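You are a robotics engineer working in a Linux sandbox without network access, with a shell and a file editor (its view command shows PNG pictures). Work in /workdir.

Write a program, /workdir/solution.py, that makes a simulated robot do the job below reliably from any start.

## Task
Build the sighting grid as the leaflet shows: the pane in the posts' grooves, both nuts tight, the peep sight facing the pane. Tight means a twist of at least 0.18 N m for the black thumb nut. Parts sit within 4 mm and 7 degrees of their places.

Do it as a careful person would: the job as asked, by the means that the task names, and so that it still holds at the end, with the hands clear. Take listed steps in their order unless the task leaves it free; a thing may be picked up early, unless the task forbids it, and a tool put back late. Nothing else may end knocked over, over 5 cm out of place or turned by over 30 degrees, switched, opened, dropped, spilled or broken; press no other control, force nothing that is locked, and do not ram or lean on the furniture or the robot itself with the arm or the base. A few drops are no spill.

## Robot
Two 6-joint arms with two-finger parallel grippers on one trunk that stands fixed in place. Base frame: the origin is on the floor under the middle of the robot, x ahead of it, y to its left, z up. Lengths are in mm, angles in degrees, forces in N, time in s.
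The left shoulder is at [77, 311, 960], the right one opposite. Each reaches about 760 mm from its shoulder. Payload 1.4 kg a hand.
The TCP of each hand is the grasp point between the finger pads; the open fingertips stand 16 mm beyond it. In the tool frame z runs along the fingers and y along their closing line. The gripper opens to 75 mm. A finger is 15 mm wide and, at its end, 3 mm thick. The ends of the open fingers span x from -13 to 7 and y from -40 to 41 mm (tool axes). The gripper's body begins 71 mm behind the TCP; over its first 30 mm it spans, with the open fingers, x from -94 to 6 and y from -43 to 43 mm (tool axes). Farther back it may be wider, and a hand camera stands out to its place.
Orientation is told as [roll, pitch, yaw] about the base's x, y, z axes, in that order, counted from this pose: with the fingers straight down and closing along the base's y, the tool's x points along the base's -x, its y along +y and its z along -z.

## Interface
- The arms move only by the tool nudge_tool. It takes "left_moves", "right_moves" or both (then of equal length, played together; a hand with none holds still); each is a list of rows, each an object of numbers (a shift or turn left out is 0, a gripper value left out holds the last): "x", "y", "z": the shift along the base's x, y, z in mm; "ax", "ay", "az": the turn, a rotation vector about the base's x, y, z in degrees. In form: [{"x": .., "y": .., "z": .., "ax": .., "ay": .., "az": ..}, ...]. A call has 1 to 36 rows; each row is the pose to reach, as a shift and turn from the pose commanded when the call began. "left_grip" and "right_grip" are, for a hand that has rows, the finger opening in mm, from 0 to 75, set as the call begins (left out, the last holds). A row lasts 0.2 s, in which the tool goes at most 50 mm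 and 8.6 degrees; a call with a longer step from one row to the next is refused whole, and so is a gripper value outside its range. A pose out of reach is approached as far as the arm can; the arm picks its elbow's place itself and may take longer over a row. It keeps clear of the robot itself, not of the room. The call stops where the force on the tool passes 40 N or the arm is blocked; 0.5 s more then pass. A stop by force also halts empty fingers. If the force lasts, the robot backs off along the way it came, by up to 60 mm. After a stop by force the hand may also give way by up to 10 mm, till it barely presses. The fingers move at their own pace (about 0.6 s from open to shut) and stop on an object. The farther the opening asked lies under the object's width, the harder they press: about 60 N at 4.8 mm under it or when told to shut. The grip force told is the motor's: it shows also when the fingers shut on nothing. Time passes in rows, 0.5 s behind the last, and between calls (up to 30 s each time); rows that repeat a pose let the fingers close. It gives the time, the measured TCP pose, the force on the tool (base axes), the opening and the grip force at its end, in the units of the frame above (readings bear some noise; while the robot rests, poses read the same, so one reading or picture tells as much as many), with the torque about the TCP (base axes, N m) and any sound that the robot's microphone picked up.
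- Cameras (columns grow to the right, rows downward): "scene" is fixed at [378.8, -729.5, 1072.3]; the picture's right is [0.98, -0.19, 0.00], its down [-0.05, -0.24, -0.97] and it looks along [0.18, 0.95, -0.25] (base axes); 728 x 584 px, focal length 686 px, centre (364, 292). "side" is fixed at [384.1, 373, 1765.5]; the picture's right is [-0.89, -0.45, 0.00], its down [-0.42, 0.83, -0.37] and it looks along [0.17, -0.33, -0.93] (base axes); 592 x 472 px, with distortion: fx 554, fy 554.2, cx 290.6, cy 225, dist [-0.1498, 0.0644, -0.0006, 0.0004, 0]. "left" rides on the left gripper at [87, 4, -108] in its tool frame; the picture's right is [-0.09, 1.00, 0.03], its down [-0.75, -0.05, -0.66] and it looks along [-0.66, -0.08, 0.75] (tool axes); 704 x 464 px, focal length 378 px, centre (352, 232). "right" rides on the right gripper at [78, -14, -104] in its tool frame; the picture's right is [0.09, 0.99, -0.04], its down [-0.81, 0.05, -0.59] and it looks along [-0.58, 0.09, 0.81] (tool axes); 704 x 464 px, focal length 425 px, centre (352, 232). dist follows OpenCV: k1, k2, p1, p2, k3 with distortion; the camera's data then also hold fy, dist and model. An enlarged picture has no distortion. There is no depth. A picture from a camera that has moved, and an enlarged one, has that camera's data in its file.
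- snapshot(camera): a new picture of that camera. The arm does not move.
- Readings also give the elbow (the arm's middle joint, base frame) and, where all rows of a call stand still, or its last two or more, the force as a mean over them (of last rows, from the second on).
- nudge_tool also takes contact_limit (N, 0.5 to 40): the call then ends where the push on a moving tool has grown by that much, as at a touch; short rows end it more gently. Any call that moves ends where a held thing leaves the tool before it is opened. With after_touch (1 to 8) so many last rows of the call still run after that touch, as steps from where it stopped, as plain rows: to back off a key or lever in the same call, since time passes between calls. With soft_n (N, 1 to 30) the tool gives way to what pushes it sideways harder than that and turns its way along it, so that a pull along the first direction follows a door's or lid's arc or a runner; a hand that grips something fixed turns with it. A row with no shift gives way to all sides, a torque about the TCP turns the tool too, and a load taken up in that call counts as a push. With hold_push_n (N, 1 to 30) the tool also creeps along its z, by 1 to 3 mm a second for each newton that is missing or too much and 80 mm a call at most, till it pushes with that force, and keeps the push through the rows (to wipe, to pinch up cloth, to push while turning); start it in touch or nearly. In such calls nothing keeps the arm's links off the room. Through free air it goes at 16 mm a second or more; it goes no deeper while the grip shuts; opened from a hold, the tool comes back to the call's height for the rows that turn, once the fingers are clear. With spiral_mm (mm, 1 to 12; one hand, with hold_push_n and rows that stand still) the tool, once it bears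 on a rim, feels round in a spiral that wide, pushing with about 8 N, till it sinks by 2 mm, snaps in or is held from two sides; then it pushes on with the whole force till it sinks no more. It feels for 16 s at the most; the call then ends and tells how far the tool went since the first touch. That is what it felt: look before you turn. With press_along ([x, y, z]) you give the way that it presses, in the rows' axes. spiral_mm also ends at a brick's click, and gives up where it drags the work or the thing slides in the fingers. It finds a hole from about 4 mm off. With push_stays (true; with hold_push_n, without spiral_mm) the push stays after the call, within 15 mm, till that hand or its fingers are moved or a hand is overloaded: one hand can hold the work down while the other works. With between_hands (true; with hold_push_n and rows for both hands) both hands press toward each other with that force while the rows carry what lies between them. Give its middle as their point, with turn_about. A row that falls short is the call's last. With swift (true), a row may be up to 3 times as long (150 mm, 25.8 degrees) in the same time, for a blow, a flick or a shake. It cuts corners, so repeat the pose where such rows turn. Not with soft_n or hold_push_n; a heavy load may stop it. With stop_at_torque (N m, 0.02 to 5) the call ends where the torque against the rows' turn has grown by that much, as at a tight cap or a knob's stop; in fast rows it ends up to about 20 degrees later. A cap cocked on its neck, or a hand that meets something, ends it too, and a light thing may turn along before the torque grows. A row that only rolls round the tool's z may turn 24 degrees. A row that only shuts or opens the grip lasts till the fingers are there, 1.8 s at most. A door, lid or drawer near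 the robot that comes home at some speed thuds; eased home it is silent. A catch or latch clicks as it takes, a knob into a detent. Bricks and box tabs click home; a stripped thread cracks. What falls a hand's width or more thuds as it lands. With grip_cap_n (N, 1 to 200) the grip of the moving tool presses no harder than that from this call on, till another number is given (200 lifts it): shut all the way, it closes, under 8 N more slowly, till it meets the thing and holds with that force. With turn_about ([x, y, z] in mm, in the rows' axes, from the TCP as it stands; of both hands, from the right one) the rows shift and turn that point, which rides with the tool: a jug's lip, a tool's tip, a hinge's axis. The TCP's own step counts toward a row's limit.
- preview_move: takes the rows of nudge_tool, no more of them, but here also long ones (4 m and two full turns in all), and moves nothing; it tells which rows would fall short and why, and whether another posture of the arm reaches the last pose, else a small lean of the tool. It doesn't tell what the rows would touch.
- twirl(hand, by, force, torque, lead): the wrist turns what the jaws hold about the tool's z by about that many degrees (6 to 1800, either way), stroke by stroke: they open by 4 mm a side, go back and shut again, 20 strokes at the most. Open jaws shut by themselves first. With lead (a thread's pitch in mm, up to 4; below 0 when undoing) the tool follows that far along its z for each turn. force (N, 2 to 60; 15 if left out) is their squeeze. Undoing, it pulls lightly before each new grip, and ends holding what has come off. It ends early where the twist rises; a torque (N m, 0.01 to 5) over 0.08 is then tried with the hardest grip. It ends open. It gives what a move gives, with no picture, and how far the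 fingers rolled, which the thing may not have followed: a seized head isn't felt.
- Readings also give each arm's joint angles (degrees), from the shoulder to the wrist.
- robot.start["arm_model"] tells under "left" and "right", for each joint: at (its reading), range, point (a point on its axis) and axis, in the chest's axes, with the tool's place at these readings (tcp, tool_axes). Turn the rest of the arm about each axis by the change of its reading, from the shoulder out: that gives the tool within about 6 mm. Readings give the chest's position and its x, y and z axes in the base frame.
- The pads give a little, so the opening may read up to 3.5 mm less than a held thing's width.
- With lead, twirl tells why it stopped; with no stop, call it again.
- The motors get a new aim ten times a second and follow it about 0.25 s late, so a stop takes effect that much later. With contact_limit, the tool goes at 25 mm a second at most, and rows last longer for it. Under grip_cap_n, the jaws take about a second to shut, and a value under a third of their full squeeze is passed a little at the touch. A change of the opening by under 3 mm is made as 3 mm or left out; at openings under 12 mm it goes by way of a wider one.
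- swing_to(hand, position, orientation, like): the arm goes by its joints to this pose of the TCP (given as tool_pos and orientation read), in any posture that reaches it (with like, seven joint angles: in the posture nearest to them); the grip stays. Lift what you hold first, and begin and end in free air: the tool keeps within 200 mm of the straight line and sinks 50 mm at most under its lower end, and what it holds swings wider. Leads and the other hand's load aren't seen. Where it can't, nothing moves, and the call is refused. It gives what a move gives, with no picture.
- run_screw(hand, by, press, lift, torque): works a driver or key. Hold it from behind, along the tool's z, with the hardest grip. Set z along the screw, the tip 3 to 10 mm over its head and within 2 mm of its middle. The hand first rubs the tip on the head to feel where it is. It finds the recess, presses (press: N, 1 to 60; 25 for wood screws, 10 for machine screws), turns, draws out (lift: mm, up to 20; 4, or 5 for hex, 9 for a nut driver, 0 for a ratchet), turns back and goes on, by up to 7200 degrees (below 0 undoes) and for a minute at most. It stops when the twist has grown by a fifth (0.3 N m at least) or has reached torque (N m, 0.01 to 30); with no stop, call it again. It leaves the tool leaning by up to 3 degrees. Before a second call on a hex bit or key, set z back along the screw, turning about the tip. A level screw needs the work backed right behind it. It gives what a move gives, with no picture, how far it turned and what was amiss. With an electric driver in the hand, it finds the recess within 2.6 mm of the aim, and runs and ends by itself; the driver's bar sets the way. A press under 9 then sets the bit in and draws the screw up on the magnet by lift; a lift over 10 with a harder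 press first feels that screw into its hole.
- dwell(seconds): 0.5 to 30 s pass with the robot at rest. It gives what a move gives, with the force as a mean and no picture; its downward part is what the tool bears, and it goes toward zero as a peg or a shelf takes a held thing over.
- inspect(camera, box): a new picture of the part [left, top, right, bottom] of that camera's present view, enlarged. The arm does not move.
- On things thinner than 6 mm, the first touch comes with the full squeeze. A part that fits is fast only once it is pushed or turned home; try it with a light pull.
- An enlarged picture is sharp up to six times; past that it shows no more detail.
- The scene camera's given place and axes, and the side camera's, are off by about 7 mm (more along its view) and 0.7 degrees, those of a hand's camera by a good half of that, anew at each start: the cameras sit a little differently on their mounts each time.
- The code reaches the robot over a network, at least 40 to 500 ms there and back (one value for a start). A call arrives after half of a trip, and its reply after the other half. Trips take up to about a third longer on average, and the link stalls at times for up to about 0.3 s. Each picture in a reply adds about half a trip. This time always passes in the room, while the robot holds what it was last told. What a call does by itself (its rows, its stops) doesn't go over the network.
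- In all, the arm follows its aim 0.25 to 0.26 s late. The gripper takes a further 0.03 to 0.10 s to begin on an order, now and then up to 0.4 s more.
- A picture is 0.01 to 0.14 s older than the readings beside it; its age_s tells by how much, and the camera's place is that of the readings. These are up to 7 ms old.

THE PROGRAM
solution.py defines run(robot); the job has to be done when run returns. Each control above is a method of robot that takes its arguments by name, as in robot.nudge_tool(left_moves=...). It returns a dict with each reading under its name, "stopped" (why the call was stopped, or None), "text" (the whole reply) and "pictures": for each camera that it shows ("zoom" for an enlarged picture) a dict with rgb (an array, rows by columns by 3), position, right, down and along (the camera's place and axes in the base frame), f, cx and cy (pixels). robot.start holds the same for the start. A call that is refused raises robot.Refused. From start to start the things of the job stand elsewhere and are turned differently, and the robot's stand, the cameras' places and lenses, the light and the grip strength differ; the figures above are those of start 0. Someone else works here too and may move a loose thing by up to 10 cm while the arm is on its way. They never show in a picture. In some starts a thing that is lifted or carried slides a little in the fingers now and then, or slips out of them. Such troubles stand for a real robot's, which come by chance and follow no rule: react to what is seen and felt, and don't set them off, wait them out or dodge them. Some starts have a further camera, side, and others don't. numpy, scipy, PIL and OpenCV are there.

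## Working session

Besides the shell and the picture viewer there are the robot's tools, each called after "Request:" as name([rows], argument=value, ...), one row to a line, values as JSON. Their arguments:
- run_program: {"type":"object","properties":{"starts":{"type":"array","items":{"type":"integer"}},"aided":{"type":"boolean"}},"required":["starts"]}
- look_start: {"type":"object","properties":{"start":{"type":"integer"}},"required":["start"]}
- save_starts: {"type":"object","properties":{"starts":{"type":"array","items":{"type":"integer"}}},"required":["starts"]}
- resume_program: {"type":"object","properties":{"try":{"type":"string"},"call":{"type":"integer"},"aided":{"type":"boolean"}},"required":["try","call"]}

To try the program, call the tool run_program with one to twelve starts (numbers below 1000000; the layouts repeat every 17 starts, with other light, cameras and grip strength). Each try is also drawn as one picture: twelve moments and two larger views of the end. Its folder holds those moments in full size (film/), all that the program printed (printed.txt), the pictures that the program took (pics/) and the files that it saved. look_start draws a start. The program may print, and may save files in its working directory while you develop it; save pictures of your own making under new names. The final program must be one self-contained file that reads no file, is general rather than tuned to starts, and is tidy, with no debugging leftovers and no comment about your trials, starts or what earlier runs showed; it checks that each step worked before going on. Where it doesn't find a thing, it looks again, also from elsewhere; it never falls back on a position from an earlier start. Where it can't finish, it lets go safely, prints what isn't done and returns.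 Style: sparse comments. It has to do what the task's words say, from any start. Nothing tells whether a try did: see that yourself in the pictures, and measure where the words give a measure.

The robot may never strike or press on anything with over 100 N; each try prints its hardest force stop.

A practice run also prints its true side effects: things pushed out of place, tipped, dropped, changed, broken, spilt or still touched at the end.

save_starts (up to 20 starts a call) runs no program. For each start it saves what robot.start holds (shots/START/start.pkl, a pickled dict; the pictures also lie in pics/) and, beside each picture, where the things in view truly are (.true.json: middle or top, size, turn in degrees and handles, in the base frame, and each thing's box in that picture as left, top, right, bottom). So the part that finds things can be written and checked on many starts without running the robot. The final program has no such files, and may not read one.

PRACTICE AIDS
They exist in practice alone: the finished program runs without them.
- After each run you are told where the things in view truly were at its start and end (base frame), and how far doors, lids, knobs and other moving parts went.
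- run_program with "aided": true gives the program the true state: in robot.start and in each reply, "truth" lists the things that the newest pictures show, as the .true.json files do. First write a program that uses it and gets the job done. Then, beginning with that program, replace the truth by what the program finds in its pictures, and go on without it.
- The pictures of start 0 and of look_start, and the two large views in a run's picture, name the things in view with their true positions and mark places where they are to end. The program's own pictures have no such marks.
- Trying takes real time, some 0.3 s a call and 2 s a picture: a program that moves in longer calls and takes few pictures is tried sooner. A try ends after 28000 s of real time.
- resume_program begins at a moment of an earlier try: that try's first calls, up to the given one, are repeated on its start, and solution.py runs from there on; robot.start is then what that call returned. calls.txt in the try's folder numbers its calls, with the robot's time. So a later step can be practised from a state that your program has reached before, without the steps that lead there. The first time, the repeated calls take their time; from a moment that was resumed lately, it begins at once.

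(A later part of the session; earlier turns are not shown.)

```bash
cd /workdir && cat src/50_arm.py src/60_world.py
```

```text
class Setback(Exception):
    """A step that did not work."""


class Stopped(Setback):
    """A move that the robot ended early."""


def balls(a, b, count, radius):
    return np.c_[np.linspace(a, b, count), np.full(count, radius)]


class Arm:
    """Moves one soft arm along paths of true joint angles, against the friction of its joints."""

    STIFFNESS = np.array([80.0, 80.0, 80.0, 10.0, 10.0, 10.0])
    PULSE_GAIN = np.array([1.1, 1.2, 0.9, 0.6, 0.7, 0.75])
    PRELOAD = np.array([0.36, 0, 0, 0, 0, 0]) * DEG
    SUBSETS = np.array(list(itertools.product((0.0, 1.0), repeat=6))[1:])
    LINKS = {1: balls((0, 0, 0), (0, 0, 264), 7, 52),
             2: balls((-25, 0, 40), (0, 0, 252), 7, 52),
             3: np.vstack([balls((-30, 0, 15), (-68, 0, 74), 3, 44), [0, 0, 74, 40]])}

    def __init__(self, robot, side, belief):
        self.robot, self.side = robot, side
        self.chain = Chain(robot.start, side)
        self.joints = Joints(belief, self.chain)
        self.tool = Thing("palm", PALM, self.joints, deviation=spread(1.5, 0.5))
        told = self.told_pose(robot.start)
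        self.view = Picture(side, robot.start["pictures"][side])
        self.camera = Frame(belief, self.tool, inv(told) @ self.view.told, spread((2.3, 2.3, 4.8), 0.27))
        self.fingers = {s: Thing("finger", shape, self.tool) for s, shape in FINGERS.items()}
        self.command = self.chain.inverse(told)[0]
        self.bias, self.drag = np.zeros(6), np.zeros(6)
        self.load, self.lost, self.grip, self.adrift = None, False, 75.0, False
        self.read(robot.start)

    def told_pose(self, reply):
        turn = Rotation.from_euler("xyz", reply[self.side + "_orientation"], degrees=True)
        return pose(reply[self.side + "_tool_pos"], turn.as_matrix() @ FINGERS_DOWN)

    def read(self, reply):
        q = self.chain.from_readings(reply[self.side + "_joint angles"])
        noise = spread(0.105, 0.058)
        J = self.chain.jacobian(q) / noise[:, None]
        error = step_between(self.chain.forward(q), self.told_pose(reply)) / noise
        q = q + np.linalg.solve(J.T @ J + np.eye(6) / noise[3] ** 2, J.T @ error)
        self.reply = reply
        self.stance = q, self.joints.causes(q, self.command - q), reply[self.side + "_opening"]

    @property
    def stance(self):
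        return self.joints.read, self.joints.present, self.opening

    @stance.setter
    def stance(self, stance):
        self.joints.read, self.joints.present, self.opening = stance
        for side, finger in self.fingers.items():
            finger.local = pose((0, side * self.opening / 2, 0))

    @property
    def q(self):
        return self.joints.q

    @property
    def T(self):
        return self.tool.T

    def forward(self, q):
        return self.joints.mount @ self.chain.forward(q) @ self.tool.local

    def inverse(self, T):
        return self.chain.inverse(inv(self.joints.mount) @ T @ inv(self.tool.local))

    def hand(self, opening):
        """Balls (x, y, z, radius) that fill the hand, in the tool's frame."""
        camera, half = self.camera.local[:3, 3], opening / 2
        finger = np.vstack([balls((5.5, 1.5, 14.5), (-3.5, 1.5, 14.5), 3, 1.5),
                            balls((5, 2.3, 8), (4.5, 3, -8), 4, 2.3),
                            balls((-8, 2, 9), (-42, 2, -38), 8, 2.0),
                            balls((1, 6, -20), (0, 17, -50), 4, 6.0),
                            balls((-50, 7, -50), (-88, 7, -60), 4, 7.0)]) + [0, half, 0, 0]
        width = max(28, half + 12)
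        return np.vstack([finger, finger * [1, -1, 1, 1],
                          *(balls((x, -width, -75), (x, width, -75), 5, 19) for x in (-84, -57, -30, -4)),
                          balls((-44, 0, -100), (-44, 0, -170), 4, 35), [-82, 0, -102, 20],
                          balls((0, 0, -125), camera - (10, 0, 15), 6, 9), np.r_[camera - (-3, 0, 4), 17]])

    def body(self, q, opening):
        """Centres and radii of the balls of the links and then of the hand."""
        F = self.joints.mount @ self.chain.frames(q)
        parts = [(F[..., link, :, :], b) for link, b in self.LINKS.items()]
        parts.append((F[..., 6, :, :] @ self.tool.local, self.hand(opening)))
        return np.concatenate([apply(T, b[:, :3]) for T, b in parts], -2), np.concatenate([b[:, 3] for _, b in parts])

    def rows_needed(self, path, mm, degrees):
        F = self.chain.forward(path)
        turn = norm(log_rot(F[1:, :3, :3] @ np.swapaxes(F[:-1, :3, :3], 1, 2)))
        return np.maximum.reduce([norm(np.diff(F[:, :3, 3], axis=0)) / mm, turn / (degrees * DEG),
                                  np.abs(np.diff(path, axis=0)).max(1) / (1.5 * degrees * DEG)])

    def play(self, commands, **options):
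        """Sends commands for the motors, one to a row."""
        path = np.clip(np.vstack([self.command, commands]), self.chain.low + DEG, self.chain.high - DEG)
        path[0] = self.command
        counts = np.maximum(np.ceil(self.rows_needed(path, 47, 24 if "swift" in options else 8.4)), 1).astype(int)
        path = np.vstack([np.linspace(a, b, n + 1)[1:] for a, b, n in zip(path, path[1:], counts)])
        for first in range(0, len(path), 36):
            part, origin = path[first:first + 36], self.chain.forward(self.command)
            rows = [dict(zip(("x", "y", "z", "ax", "ay", "az"), (step_between(origin, T) / spread(1, 1)).tolist()))
                    for T in self.chain.forward(part)]
            reply = self.robot.nudge_tool(**{self.side + "_moves": rows}, **options)
            self.command = part[-1]
            self.read(reply)
            if reply["stopped"] or "out of reach" in reply["text"] or self.adrift:
                trace("ANCHOR", reply["stopped"], [line for line in reply["text"].split("\n") if "reach" in line])
                self.anchor()
            if reply["stopped"]:
                self.lost = self.lost or "left the tool" in reply["stopped"]
                raise Stopped(f"the {self.side} arm was {reply['stopped']}")

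    def anchor(self):
        """Commands the present pose outright, so that the command is known again."""
        reply = self.reply
        self.command, self.adrift = self.chain.inverse(self.told_pose(reply))[0], False
        try:
            reply = self.robot.swing_to(hand=self.side, position=reply[self.side + "_tool_pos"],
                                        orientation=reply[self.side + "_orientation"],
                                        like=reply[self.side + "_joint angles"])
        except self.robot.Refused:
            self.adrift = True
        self.read(reply)

    def band(self, q):
        """The middle and half the width of the band of commands that leave the joints at rest at q."""
        weight = self.joints.weight(q)
        middle = self.joints.to_reading(q) - DEG * weight * [0, 0.032, 0.02, 0.11, 0, 0]
        return middle, DEG * ([0.56, 0.25, 0.55, 0.82, 0.72, 0.7] + np.abs(weight) * [0, 0.135, 0.075, 0, 0, 0]) + self.drag

    def glide(self, path, speed=28.0, turn=6.5, wait=0, settle=2, press=0.0, **options):
        """Follows a path at speed mm and turn degrees a row, leading each joint by what it would trail."""
        path = np.vstack([self.q, path])
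        path = np.vstack([np.linspace(a, b, 2 + int(norm(b - a) / 0.1))[:-1] for a, b in zip(path, path[1:])] + [path[-1]])
        way = np.r_[0, np.cumsum(self.rows_needed(path, speed, min(turn, speed / 2.5)) + 1e-9)]
        count = int(way[-1] + 2.5)
        pace = np.minimum(np.minimum(2 * np.arange(count) + 2, count - np.arange(count)), 4)
        marks = np.r_[0, np.cumsum(pace)] * way[-1] / pace.sum()
        path = np.stack([np.interp(marks, way, column) for column in path.T], 1)
        commands, lead = [self.command] * wait, np.zeros(6)
        for q, step in zip(path[1:], np.diff(path, axis=0)):
            middle, half = self.band(q)
            lead = np.clip(lead + step / (0.1 * DEG), -1, 1)
            commands.append(middle + lead * half + step * [0.1, 0.1, 0.1, 0.5, 0.5, 0.5])
        commands = np.array(commands + [middle + lead * half] * settle) + self.pressing(press)
        self.play([*commands, middle + self.PRELOAD], **options)
        self.bias *= 0.3

    def line(self, A, B):
        """Joint angles along the straight way between two tool poses."""
        step = step_between(A, B)
        count = 2 + int(norm(step / spread(8, 4)))
        return self.inverse(np.array([moved(A, step * s) for s in np.linspace(0, 1, count)]))

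    def slide(self, T, speed=12.0, **options):
        path, room = self.line(self.T, T)
        if room[-1] < -8 * DEG:
            raise Setback(f"the {self.side} arm doesn't reach far enough")
        self.glide(path[1:], speed, **options)

    def pulse(self, step, free=True):
        """Knocks the joints on by a small step, and learns from how far they went if nothing touches."""
        before, way = self.q, np.sign(step)
        middle, half = self.band(before)
        peak = middle + self.bias + way * half + step / self.PULSE_GAIN
        rest = middle + self.PRELOAD + 0.6 * step
        self.play([np.where(way, self.command + (peak - self.command) / 0.6, rest), rest])
        gone = (self.q - before) * way
        miss = np.abs(way) * ((np.abs(step) - gone) / self.PULSE_GAIN + 0.08 * DEG * (gone < 0.05 * DEG))
        miss = np.clip(miss, -0.5 * DEG, (0.4 if free else 0.15) * DEG)
        self.bias = 0.88 * self.bias + 0.35 * way * miss
        self.drag = np.clip(self.drag + 0.1 * free * miss, -0.3 * DEG, 0.6 * DEG)

    def error(self, goal, tip):
        """The step that the tool lacks to a goal, about a point of the tool."""
        return step_between(self.T @ pose(tip), goal @ pose(tip))

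    def best_step(self, goal, tip, weights):
        """The step, of as few joints as will do, that is likely to leave the least error."""
        error = weights @ self.error(goal, tip)
        J = weights @ self.joints.jacobian(at(self.T, tip))
        effect = (J ** 2).sum(0)
        used = J * self.SUBSETS[:, None]
        steps = np.linalg.solve(np.swapaxes(used, 1, 2) @ used + np.diag(0.001 * effect), (error @ used)[..., None])[..., 0]
        scatter = (0.03 * steps) ** 2 + self.SUBSETS * (DEG * np.array([0.03, 0.04, 0.05, 0.02, 0.02, 0.02])) ** 2
        return steps[np.argmin(((steps @ J.T - error) ** 2).sum(1) + scatter @ effect)]

    def inch(self, goal, tip=(0, 0, 0), weights=np.diag(1 / spread(1.3, 1.8)), pulses=12, free=True):
        """Pulses until the weighted error at the tip is under 1."""
        for _ in range(pulses):
            if norm(weights @ self.error(goal, tip)) < 1:
                return True
            step = self.best_step(goal, tip, weights)
            if np.abs(step).max() > 0.8 * DEG:
                self.glide([self.q + step], 12)
            else:
                self.pulse(0.85 * step, free)
        return norm(weights @ self.error(goal, tip)) < 1

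    def gripping(self, opening, force=200):
        """The options that set the fingers as a move begins."""
        self.grip = float(opening)
        return {"grip_cap_n": force, self.side + "_grip": self.grip}

    def jaws(self, opening, force=200):
        self.play([self.command] * 2, **self.gripping(opening, force))

    def pressing(self, force):
        """What to add to the commands to bear down with a force in N."""
        return -force * self.joints.jacobian(at(self.T, (0, 0, 8)))[2] / 1000 / self.STIFFNESS
class World:
    """What the robot knows of its cameras, its arms and the things on the table."""

    def __init__(self, robot):
        self.robot, self.rng, self.belief = robot, np.random.default_rng(0), Belief()
        self.table = Frame(self.belief, None, pose((0, 0, 740)), spread((10, 10, 15), (0, 0, 1)))
        self.arms = [Arm(robot, side, self.belief) for side in ("left", "right")]
        self.views = {name: Picture(name, robot.start["pictures"][name])
                      for name in ("scene", "side") if name in robot.start["pictures"]}
        self.fixed = list(self.views)
        self.cameras = {name: Frame(self.belief, None, view.told, spread((4.2, 4.2, 8.5), 0.48))
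                        for name, view in self.views.items()}
        for arm in self.arms:
            self.views[arm.side], self.cameras[arm.side] = arm.view, arm.camera
        self.things = []
        self.clutter = None

    def other(self, arm):
        return self.arms[arm is self.arms[0]]

    def put(self, thing, T, deviation, parent=None):
        """Takes a thing to be near a pose."""
        thing.assume(parent or self.table, T, deviation, pose(at(T, thing.shape.middle * (1, 1, 0))))
        if thing not in self.things:
            self.things.append(thing)

    def forget(self, thing):
        self.things = [other for other in self.things if other is not thing]

    @property
    def resting(self):
        return [thing for thing in self.things if all(thing is not arm.load for arm in self.arms)]

    @property
    def stances(self):
        return [arm.stance for arm in self.arms]

    @contextlib.contextmanager
    def recalled(self, picture):
        """The frame of a picture's camera, with the arms as they stood for it."""
        now = self.stances
        for arm, stance in zip(self.arms, picture.stances):
            arm.stance = stance
        try:
            yield self.cameras[picture.camera]
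        finally:
            for arm, stance in zip(self.arms, now):
                arm.stance = stance

    def eye(self, picture):
        with self.recalled(picture) as camera:
            return camera.T

    def snapshot(self, camera):
        return Picture(camera, self.robot.snapshot(camera=camera)["pictures"][camera], self.stances)

    def zoom(self, camera, point, width):
        """An enlarged picture of about width mm round a point, or None where that is out of view."""
        view, local = self.views[camera], at(inv(self.cameras[camera].T), point)
        if local[2] < 30 or not view.holds(view.project(local), -0.2 * width * view.f / local[2]):
            return None
        size = view.size * max(width * view.f / local[2] / view.size[1], 1 / 6)
        if size[0] > 0.85 * view.size[0]:
            return self.snapshot(camera)
        corner = np.clip(view.through_lens(local) - size / 2, 0, view.size - size)
        box = [int(v) for v in (*corner, *(corner + size))]
        return Picture(camera, self.robot.inspect(camera=camera, box=box)["pictures"]["zoom"], self.stances)

    def locate(self, camera):
        """Takes a wide picture and finds the camera's pose from the things in it."""
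        picture = self.snapshot(camera)
        self.fit([picture], *self.resting)
        return picture

    def blockers(self, camera):
        """The solids and the balls of the robot that may hide something from a camera."""
        solids, round_ones = [(TRUNK, np.eye(4), -4.0)], []
        for arm in self.arms:
            T = arm.T
            solids += [(PALM, T, 2.0)] + [(f.shape, T @ f.local, 0.8) for f in arm.fingers.values()]
            centres, radii = arm.body(arm.q, arm.opening)
            round_ones.append(np.c_[centres, radii][radii > (30 if arm.side == camera else 8)])
        return solids, np.vstack(round_ones)

    def outlines(self, pictures, things):
        found = []
        for picture in pictures:
            with self.recalled(picture) as camera:
                solids, round_ones = self.blockers(picture.camera)
                solids += [(thing.shape, thing.T, -0.15) for thing in self.things]
                for thing in things:
                    in_front = (solids, round_ones) if thing in self.things else ([], round_ones[:0])
                    outline = Outline(picture, camera.T, thing.shape, thing.T, *in_front)
                    outline.thing, outline.slopes = thing, thing.slopes_from(camera)
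                    found.append(outline)
        return [outline for outline in found if len(outline) >= 10]

    def fit(self, pictures, *things, least=0.25):
        """Lays things on their edges in pictures and learns from that. Tells how well they fit, or 0."""
        for arm in self.arms:
            arm.joints.wander()
        outlines = self.outlines(pictures, things)
        if not outlines:
            return 0.0
        before, root = self.belief.state(), self.belief.root()
        total = root @ best_shift(outlines, [o.flow @ (o.slopes @ root) for o in outlines], self.rng)
        self.belief.correct(total)
        outlines = self.outlines(pictures, things)
        for o in outlines:
            o.search(7)
        for width in (3.0, 2.0, 1.5, 1.2, 1.0, 1.0):
            information, pull, fits = np.zeros_like(root), np.zeros(len(root)), []
            eyes = {picture: self.eye(picture) for picture in pictures}
            for o in outlines:
                o.place(eyes[o.picture], o.thing.T)
                H, g, quality = o.evidence(width)
                if quality > least or width > 1.2:
                    information, pull = information + o.slopes.T @ H @ o.slopes, pull + o.slopes.T @ g
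                    fits.append(quality)
            P = self.belief.given(information)
            step = P @ (pull + information @ total) - total
            self.belief.correct(step)
            total += step
        if not fits:
            self.belief.restore(before)
            return 0.0
        self.belief.P = P
        return max(fits)

    def agreement(self, pictures, thing):
        """The share of a thing's edges that the pictures show where they are believed to be."""
        outlines = self.outlines(pictures, [thing])
        for o in outlines:
            o.search(5)
        return sum(len(o) * o.evidence(1.2)[2] for o in outlines) / (sum(len(o) for o in outlines) + 15)

    def darkness(self, pictures, shape, T):
        """How clearly the pictures show the marks of a part with this pose."""
        total = 0.0
        for picture in pictures:
            M = inv(self.eye(picture)) @ T
            for point, normal, aside in shape.marks:
                points = apply(M, point + np.outer((-1, 1, -0.15, 0, 0.15), aside))
                pixels = picture.project(points).round().astype(int)
                if unit(points[3]) @ M[:3, :3] @ normal < -0.2 and picture.holds(pixels).all():
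                    light = np.log(picture.smooth[pixels[:, 1], pixels[:, 0]].mean(1) + 10)
                    total += np.clip(light[:2].min() - light[2:].min() - 0.06, -0.06, 0.4)
        return total

    def turn_right(self, pictures, thing, ways):
        """Of so many turns that give the same outline, takes the one that its marks show."""
        turns = upright(0, 0, 0, np.arange(ways) * 2 * np.pi / ways)
        scores = [self.darkness(pictures, thing.shape, thing.T @ turn) for turn in turns]
        trace("marks", thing.name, np.array(scores))
        thing.relabel(turns[np.argmax(scores)])
        return max(scores)

    def choose(self, pictures, thing, poses, deviation, least, enough=1, parent=None):
        """Tries a thing at each pose and leaves it at the best, or forgets it if none agrees well enough."""
        before, best = self.belief.state(), (least, None)
        for T in poses:
            self.put(thing, T, deviation, parent)
            self.fit(pictures, thing)
            score = self.agreement(pictures, thing)
            trace("guess", thing.name, thing.middle.round(), int(tilt_of(T) / DEG), int(yaw_of(thing.T) / DEG), round(score, 2))
            if score > best[0]:
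                best = score, self.belief.state()
            self.belief.restore(before)
            if score > enough:
                break
        if best[1]:
            self.belief.restore(best[1])
        else:
            self.forget(thing)
        return thing in self.things
```

```bash
cd /workdir && cat src/65_search.py src/70_plan.py
```

```text
AREA = np.array([[150, -620], [870, 620]])


def ground(area, step, z):
    return np.mgrid[area[0][0]:area[1][0]:step, area[0][1]:area[1][1]:step, z:z + 0.5][..., 0].transpose(1, 2, 0)


class View:
    """The colours of a picture, judged against the green of the table, to be looked up for points in the room."""

    STEP = 3

    def __init__(self, world, picture):
        self.picture, self.eye, self.maps = picture, world.eye(picture), {}
        with world.recalled(picture):
            solids, round_ones = world.blockers(picture.camera)
        solids += [(thing.shape, thing.T, 1.0) for thing in world.things]
        self.open = 1 - cv2.dilate(self.cover(solids, round_ones), np.ones((5, 5)))
        r, g, b = cv2.split(np.log(cv2.GaussianBlur(np.float32(picture.rgb), (0, 0), 1) + 6))
        tones = np.dstack([r - g, g - b, g, self.open])
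        table = self.sample(tones, ground([[280, -620], [620, 620]], 8, world.table.place[2]))
        table = table[table[..., 3] > 0] if table[..., 3].sum() > 100 else tones.reshape(-1, 4)
        self.tones = np.float16(tones - np.median(table[table[:, 0] <= np.percentile(table[:, 0], 45)], 0))[..., :3]
        self.glare = picture.rgb.min(2) > 225

    def cover(self, solids, round_ones=np.zeros((0, 4))):
        rays = self.picture.rays(self.STEP)
        covered = hidden(self.eye[:3, 3], apply(self.eye, 3000 * rays.reshape(-1, 3)), solids, round_ones)
        width, height = self.picture.size
        return np.float32(covered).reshape(rays.shape[:2]).repeat(self.STEP, 0).repeat(self.STEP, 1)[:height, :width]

    def sample(self, image, points):
        """The image at the points, and 0 for those out of view."""
        local = apply(np.float32(inv(self.eye)), np.float32(points).reshape(-1, 3))
        scale = np.float32(self.picture.f) / np.maximum(local[:, 2], 1e-3)
        u, v = (np.clip(local[:, k] * scale + np.float32(self.picture.centre[k] + 0.5), 0, image.shape[1 - k] - 1).astype(int)
                for k in (0, 1))
        image[[0, -1]] = image[:, [0, -1]] = 0
        return image[v, u].reshape(points.shape[:-1] + image.shape[2:])

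    def colour(self, name):
        """How much each pixel has a colour. Whatever isn't green has a little of all the others."""
        red, yellow, light = cv2.split(np.float32(self.tones))
        margins = {"green": (0.11 + 0.45 * np.maximum(yellow, 0) - red, 0.32 - yellow, (light + 1.5) / 4, 0.5 - self.glare),
                   "white": (0.08 - yellow, (light + 0.6) / 4),
                   "black": (-0.04 - yellow, (-0.1 - light) / 4),
                   "wood": (yellow + 0.3 * red - 0.1, (light + 1.3) / 4),
                   "brass": (yellow - 0.2, yellow - 0.8 * red)}
        green, own = (np.clip(0.5 + np.minimum.reduce(margins[key]) / 0.08, 0, 1) for key in ("green", name))
        return green if name == "green" else (1 - green) * (0.35 + 0.65 * own)

    def shows(self, colour, points):
        """For each point, how much it shows a colour and whether it is seen at all, both from 0 to 10."""
        if colour not in self.maps:
            self.maps[colour] = np.uint8(np.dstack([self.colour(colour) * self.open, self.open]) * 10 + 0.5)
        return self.sample(self.maps[colour], points)


def share(views, colour, points):
    """For each set of points, the share of those seen that have a colour."""
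    total = sum(view.shows(colour, points) for view in views).mean(-2)
    return total[..., 0] / (total[..., 1] + 1.2 * np.sqrt(len(views)))


def suits(views, shape, T):
    """How well the colours in and round a part suit poses that differ only by a shift."""
    low, high = (extreme(shape.corners @ T[0, :3, :3].T, axis=0) for extreme in (np.min, np.max))
    score = share(views, shape.colour, apply(T, shape.core))
    good = score > 0.38
    level = np.sort(np.argsort(np.abs(T[0, 2, :3]))[:2])
    corners = square(*np.ptp(shape.corners, axis=0)[level] + 8 + 0.7 * min(high[2] - low[2], 30)) @ np.eye(3)[level]
    around = apply(T[good], shape.middle + np.linspace(corners, np.roll(corners, 1, 0), 7)[1:].reshape(-1, 3))
    for part, berth in shape.berths:
        score[good] += share(views, part.colour, apply(T[good] @ berth, part.core)) / len(shape.berths)
    score[good] *= 0.15 + share(views, "green", around)
    return score * good


def guesses(views, shape, floor, area=AREA, taken=None):
    """Places on the table whose colours suit a part, best first, each with its score and its likeliest poses."""
    step = np.clip(np.sort(np.ptp(shape.corners, axis=0))[1] / 5, 4, 14)
    spots = ground(area, step, floor).reshape(-1, 3)
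    if taken:
        spots = spots[taken.distance(spots + 10 * UP) > 5]
    likely = share(views, shape.colour, spots[:, None] + np.outer((8, 18), UP))
    spots = spots[np.argsort(-likely)[:np.clip((likely > 0.33).sum(), 1, 6000)]]
    places, turns = [], [upright(0, 0, 0, np.arange(0, period or 0.1, min(1.3 * step / shape.radius, np.pi / 8))) @ rest
                         for rest, period in shape.rests]
    scores = [np.stack([suits(views, shape, pose(spots) @ turn) for turn in each], 1) for each in turns]
    best = np.hstack(scores).max(1)
    while best.max() > 0.2 and len(places) < 14:
        near = np.flatnonzero(norm(spots - spots[best.argmax()]) < max(25, 0.5 * shape.radius))
        counts = [2] * 3 if shape.radius > 50 else [8, 4, 4]
        places.append((best.max(), [pose(spots[near[score[near, k].argmax()]]) @ each[k]
                                    for score, each, count in zip(scores, turns, counts)
                                    for k in np.argsort(-score[near].max(0))[:count]]))
        best[near] = 0
    return places


class Finder:
    """Finds things in a set of wide pictures."""

    def __init__(self, world, pictures):
        self.world, self.pictures = world, pictures

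    def views(self):
        return [View(self.world, picture) for picture in self.pictures]

    def register(self):
        """Fits the cameras' poses to all things that are known."""
        world = self.world
        for picture in sorted(self.pictures, key=lambda p: -sum(map(len, world.outlines([p], world.resting)))):
            with world.recalled(picture):
                world.fit([picture], *world.resting, least=0.3)
        world.fit(self.pictures, *world.resting)

    def confirms(self, thing):
        score = self.world.agreement(self.pictures, thing)
        trace("confirm", thing.name, round(score, 2))
        return score > 0.25

    def start_afresh(self, state):
        """Counts the pictures just once, from the belief before them and the things' present places."""
        world = self.world
        places = [(thing, thing.parent, thing.local) for thing in world.resting]
        world.belief.restore(state)
        for thing, parent, local in places:
            on_table = parent is world.table
            world.put(thing, parent.T @ local, spread((1.5, 1.5, 0), (0, 0, 0.7)) if on_table else spread((0.7, 0.7, 0.4), (1, 1, 2)), parent)
        self.register()

    def first(self, thing):
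        """Finds a large thing picture by picture, while the cameras' poses are still rough."""
        world, start = self.world, self.world.belief.state()
        seen = [(score, poses[0], view) for view in self.views()
                for score, poses in guesses([view], thing.shape, world.table.place[2])[:2]]
        seen.sort(key=lambda guess: -guess[0])

        def near(T):
            return [i for i, (_, B, _) in enumerate(seen)
                    if norm(B[:3, 3] - T[:3, 3]) < 110 and abs(wrap(yaw_of(B) - yaw_of(T), np.pi)) < 0.3]

        while seen:
            group = max((near(T) for _, T, _ in seen), key=lambda group: sum(seen[i][0] ** 3 for i in group))
            world.put(thing, seen[group[0]][1], spread((100, 100, 0), (0, 0, 30)))
            for _, T, view in (seen[i] for i in group[:8]):
                before = world.belief.state()
                with world.recalled(view.picture) as camera:
                    T = camera.T @ inv(view.eye) @ T
                    thing.confine(camera, T @ upright(0, 0, 0, np.pi * (T[:3, 0] @ thing.T[:3, 0] < 0)), spread(15, (20, 20, 8)))
                    if world.fit([view.picture], thing) < 0.4:
                        world.belief.restore(before)
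            if world.turn_right(self.pictures, thing, 2) > 1:
                self.register()
                return True
            world.belief.restore(start)
            seen = [guess for i, guess in enumerate(seen) if i not in group]
        return False

    def places(self, thing, area=AREA):
        """Where on the table a thing may be."""
        world = self.world
        world.forget(thing)
        taken = Boxes([(other.T, *box) for other in world.things for box in other.shape.boxes])
        return guesses(self.views(), thing.shape, world.table.place[2], area, taken)

    def find(self, thing, area=AREA):
        """Looks for a thing that lies on the table."""
        world, turn = self.world, min(400 / thing.shape.radius, 12)
        for _, poses in self.places(thing, area)[:10]:
            if world.choose(self.pictures, thing, poses, spread((5, 5, 0), (0, 0, turn)), 0.38, 0.55):
                return True
        return False

    def among(self, thing, seats):
        """Looks for a part in the seats where it may stand."""
        deviation = spread(1, (2, 2, 8 if thing.shape is POST else 2))
        for seat in seats:
            if self.world.choose(self.pictures, thing, [seat.where()], deviation, 0.3, 1, seat.holder):
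                thing.seat = seat
                return True
        return False


class Clutter:
    """What else stands on the table: columns that rise as long as no view shows the table through them."""

    CELL = 8.0

    def __init__(self, world, views):
        self.floor = world.table.place[2]
        cells = ground(AREA, self.CELL, self.floor)[:, :, None] + np.outer(np.arange(44) * self.CELL, UP)
        green, other = np.zeros((2,) + cells.shape[:3], np.uint8)
        for view in views:
            table = view.colour("green")
            seen = view.sample(np.uint8(np.dstack([cv2.erode(table, np.ones((5, 5))) > 0.5, (table < 0.5) * view.open])), cells)
            green += seen[..., 0]
            other += seen[..., 1]
        on_table = np.maximum.accumulate(ndimage.maximum_filter1d(green[..., 0] > other[..., 0], 15, 1))
        on_table = ndimage.minimum_filter1d(on_table, 3, 0)
        self.room = ndimage.distance_transform_edt(np.pad(on_table & (green[..., 0] >= other[..., 0]), 1))[1:-1, 1:-1] * self.CELL
        solid = np.minimum.accumulate((other > 8 * green)[..., 1:], 2) & on_table[..., None]
        # Wide things that show no top are the leaflets, which lean back.
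        leaning = ndimage.binary_opening(solid[..., 24], np.ones((7, 1)))
        solid &= np.arange(solid.shape[2]) < np.where(leaning, 2 + 1.8 * np.cumsum(leaning, 0), np.inf)[..., None]
        solid &= solid[..., 2:3]
        self.gap = np.float32(ndimage.distance_transform_edt(~np.dstack([solid[..., :1], solid])) - 0.3) * self.CELL

    def distance(self, points):
        index = (points.reshape(-1, 3) - (*AREA[0], self.floor)).T / self.CELL
        return ndimage.map_coordinates(self.gap, index, order=1, cval=100).reshape(points.shape[:-1])
class Space:
    """The room that one arm has among the things, the clutter and the rest of the robot."""

    def __init__(self, world, arm, without=(), alone=False, planned=()):
        self.arm, self.floor, self.clutter = arm, world.table.place[2], world.clutter
        boxes = [(np.eye(4), *box) for box in TRUNK.boxes]
        self.trunk = Boxes(boxes)
        boxes += [(thing.T, *box) for thing in world.things if thing is not arm.load and thing not in without
                  for box in thing.shape.boxes]
        self.boxes = Boxes(boxes + list(planned))
        other = world.other(arm)
        self.others = None if alone else np.c_[other.body(other.q, other.opening)]
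        self.load = None
        if arm.load and arm.load not in without:
            self.load = apply(arm.load.local, arm.load.shape.sketch)

    def gap(self, points):
        gap = np.minimum(self.boxes.distance(points), points[..., 2] - self.floor)
        if self.clutter:
            gap = np.minimum(gap, self.clutter.distance(points))
        if self.others is not None:
            near = cdist(points.reshape(-1, 3), self.others[:, :3]) - self.others[:, 3]
            gap = np.minimum(gap, near.min(1).reshape(gap.shape) - 12)
        return gap

    def clearance(self, q, opening):
        arm = self.arm
        centres, radii = arm.body(q, opening)
        gaps = [(self.gap(centres[:, 4:]) - radii[4:]).min(1), norm(centres[:, :9] - centres[:, -1:]).min(1) - 60]
        # The robot keeps off its trunk by its own readings, which differ from the true angles.
        hand = arm.hand(opening)
        as_read = apply(arm.chain.forward(q + arm.joints.read - arm.q), hand[:, :3])
        gaps.append((self.trunk.distance(as_read) - hand[:, 3]).min(1) - 6)
        if self.load is not None:
            points = apply(arm.forward(q), self.load)
            gaps += [self.gap(points).min(1), norm(centres[:, :7, None] - points[:, None]).min((1, 2)) - 55]
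        return np.min(gaps, 0)

    def route(self, goal, rng):
        """A path of joint angles from where the arm is, or None."""
        arm, ends = self.arm, np.array([self.arm.q, goal])
        at_ends = self.clearance(ends, arm.opening)
        scale = np.array([450, 450, 380, 270, 220, 110])

        def free(a, b, margin):
            q = np.linspace(a, b, 2 + int(norm((b - a) * scale) / 14))
            needed = np.minimum((at_ends - 1.5 + 0.12 * norm((q[:, None] - ends) * scale)).min(1), margin)
            return all((self.clearance(q[k::3], arm.opening) >= needed[k::3]).all() for k in range(min(3, len(q))))

        for margin in (24, 12) if at_ends[1] > -4 else ():
            if free(*ends, margin):
                return ends[1:]
            trees = [[[end]] for end in ends]
            for attempt in range(160):
                tree, other = trees[attempt % 2], trees[1 - attempt % 2]
                path = tree[rng.integers(len(tree))] if attempt > 20 else tree[0]
                blend = path[-1] + (other[0][0] - path[-1]) * rng.random() ** 2 * 0.6
                step = np.r_[0, 0, rng.uniform(20, 180), 0, 0, 0] + rng.normal(size=6) * spread(10 + attempt / 2, 6 + attempt / 8)
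                q = np.clip(arm.inverse(moved(arm.forward(blend), step))[0], arm.chain.low + 0.06, arm.chain.high - 0.06)
                q[2] = max(q[2], arm.chain.bend + 20 * DEG)
                if not free(path[-1], q, margin):
                    continue
                tree.append(path + [q])
                for rest in sorted(other, key=lambda p: norm(np.diff(p + [q], axis=0) * scale).sum())[:5]:
                    if free(q, rest[-1], margin):
                        whole = tree[-1] + rest[::-1]
                        return np.array(whole[::-1] if attempt % 2 else whole)[1:]
        return None


class Boxes:
    def __init__(self, boxes):
        frames = inv(np.array([T @ pose((low + high) / 2) for T, low, high in boxes]))
        self.turn, self.shift = np.float32(frames[:, :3, :3].transpose(2, 1, 0).reshape(3, -1)), np.float32(frames[:, :3, 3].T)
        self.half = np.float32([(high - low) / 2 for _, low, high in boxes]).T

    def distance(self, points):
        local = (np.float32(points).reshape(-1, 3) @ self.turn).reshape(-1, *self.half.shape) + self.shift
        beyond = np.maximum(np.abs(local) - self.half, 0)
        return np.sqrt((beyond * beyond).sum(1).min(1)).reshape(points.shape[:-1])


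PINCH = np.array([-2.0, 0.0, 8.0])


def grasp(x, z, azimuth, tilt, reach=np.inf):
    """The tool's pose in a thing's frame when the fingertips go down to z, and at most reach past its middle."""
    R = rot(1, -tilt) @ FINGERS_DOWN
    tip = (FINGER_SLOPE[:4] - PINCH) @ R.T
    back = np.sign(tilt) * max((np.sign(tilt) * tip[:, 0]).max() - reach, 0)
    return upright(x, 0, z - tip[:, 2].min(), azimuth) @ pose((-back, 0, 0), R) @ pose(-PINCH)


class Handling:
    """How a kind of part is held. Shallow grasps serve to stand a lying part up."""

    def __init__(self, width, opening, force, depth, azimuths, sites=(0,), steepest=75, may_lie=False):
        self.opening, self.force = opening, force
        tilts = [(tilt * DEG, np.inf) for tilt in range(-45, steepest + 1, 5)]
        if may_lie:
            tilts += [(way * tilt * DEG, width / 2 - 3) for tilt in np.r_[30:90:7.5, 90:136:15] for way in (1, -1)]
        ways = [(x, depth, azimuth * DEG, *tilt) for x in sites for azimuth in azimuths for tilt in tilts]
        self.grasps, self.widths = np.array([grasp(*way) for way in ways]), np.full(len(ways), width)
        self.costs = np.array([(x / 60) ** 2 + 0.2 * (tilt - 0.6) ** 2 + 1.5 * np.isfinite(reach) for x, _, _, tilt, reach in ways])

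    def also(self, other, cost, turn=np.eye(4)):
        self.grasps = np.vstack([self.grasps, turn @ other.grasps])
        self.widths, self.costs = np.r_[self.widths, other.widths], np.r_[self.costs, other.costs + cost]


HANDLING = {POST: Handling(24, 48, 40, 98, (0, 90, 180, 270), may_lie=True),
            PANE: Handling(3, 26, 45, 90, (0, 180), range(-48, 49, 12), 85),
            RAIL: Handling(24, 46, 40, 3, (0, 180), (-45, -25, 0, 25, 45)),
            NUT: Handling(26, 46, 25, 3.5, range(0, 360, 30), steepest=50, may_lie=True),
            STEM: Handling(18, 42, 25, 22, (0, 90, 180, 270), may_lie=True),
            PEEP: Handling(18, 44, 25, 3.5, (0, 180), steepest=50, may_lie=True)}
HANDLING[NUT].also(HANDLING[NUT], 0.5, pose((0, 0, NUT_HEIGHT), rot(0, np.pi)))
HANDLING[PEEP].also(Handling(28, 44, 25, 19, (90, 270), may_lie=True), 1.0)


def backed_off(T, distance):
    return shifted(T, unit(0.5 * UP - T[..., :3, 2]) * distance)


def strain(arm, T):
    """Joint angles for tool poses, and how awkward they are; infinite out of reach."""
    q, room = arm.inverse(T)
    elbow = np.maximum(q[..., 2] - arm.chain.bend, 0.01)
    cost = (35 * DEG / elbow) ** 2 + np.exp(-np.maximum(room, 0) / (5 * DEG)) * 3 + (q[..., 4] / (65 * DEG)) ** 4
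    return q, np.where(room > 2.5 * DEG, cost, np.inf)


def rate(space, shape, T, grasps, lift):
    """The cost of each grasp for taking or leaving a part at T, lifting it straight by lift."""
    how, tool = HANDLING[shape], T @ grasps
    q, cost = strain(space.arm, np.stack([tool, shifted(tool, lift * UP), backed_off(tool, 25), backed_off(tool, 50)], 1))
    cost = np.where((tool[:, 2, 2] < 0.1) & (np.abs(tool[:, 2, 1]) < 0.3), cost @ [0.45, 0.45, 0.05, 0.05], np.inf)
    good = np.isfinite(cost)
    if good.any():
        gap = space.clearance(q[good].reshape(-1, 6), how.opening).reshape(-1, 4).min(1)
        hand = space.arm.hand(how.opening)
        own = np.min([solid.outside(apply(grasps[good], hand[:, :3])) for solid in shape.solids], 0) - hand[:, 3]
        cost[good] += np.where(np.minimum(gap, own.min(1)) > 1, 2 * np.exp(-np.maximum(gap, 0) / 3), np.inf)
    return cost
```

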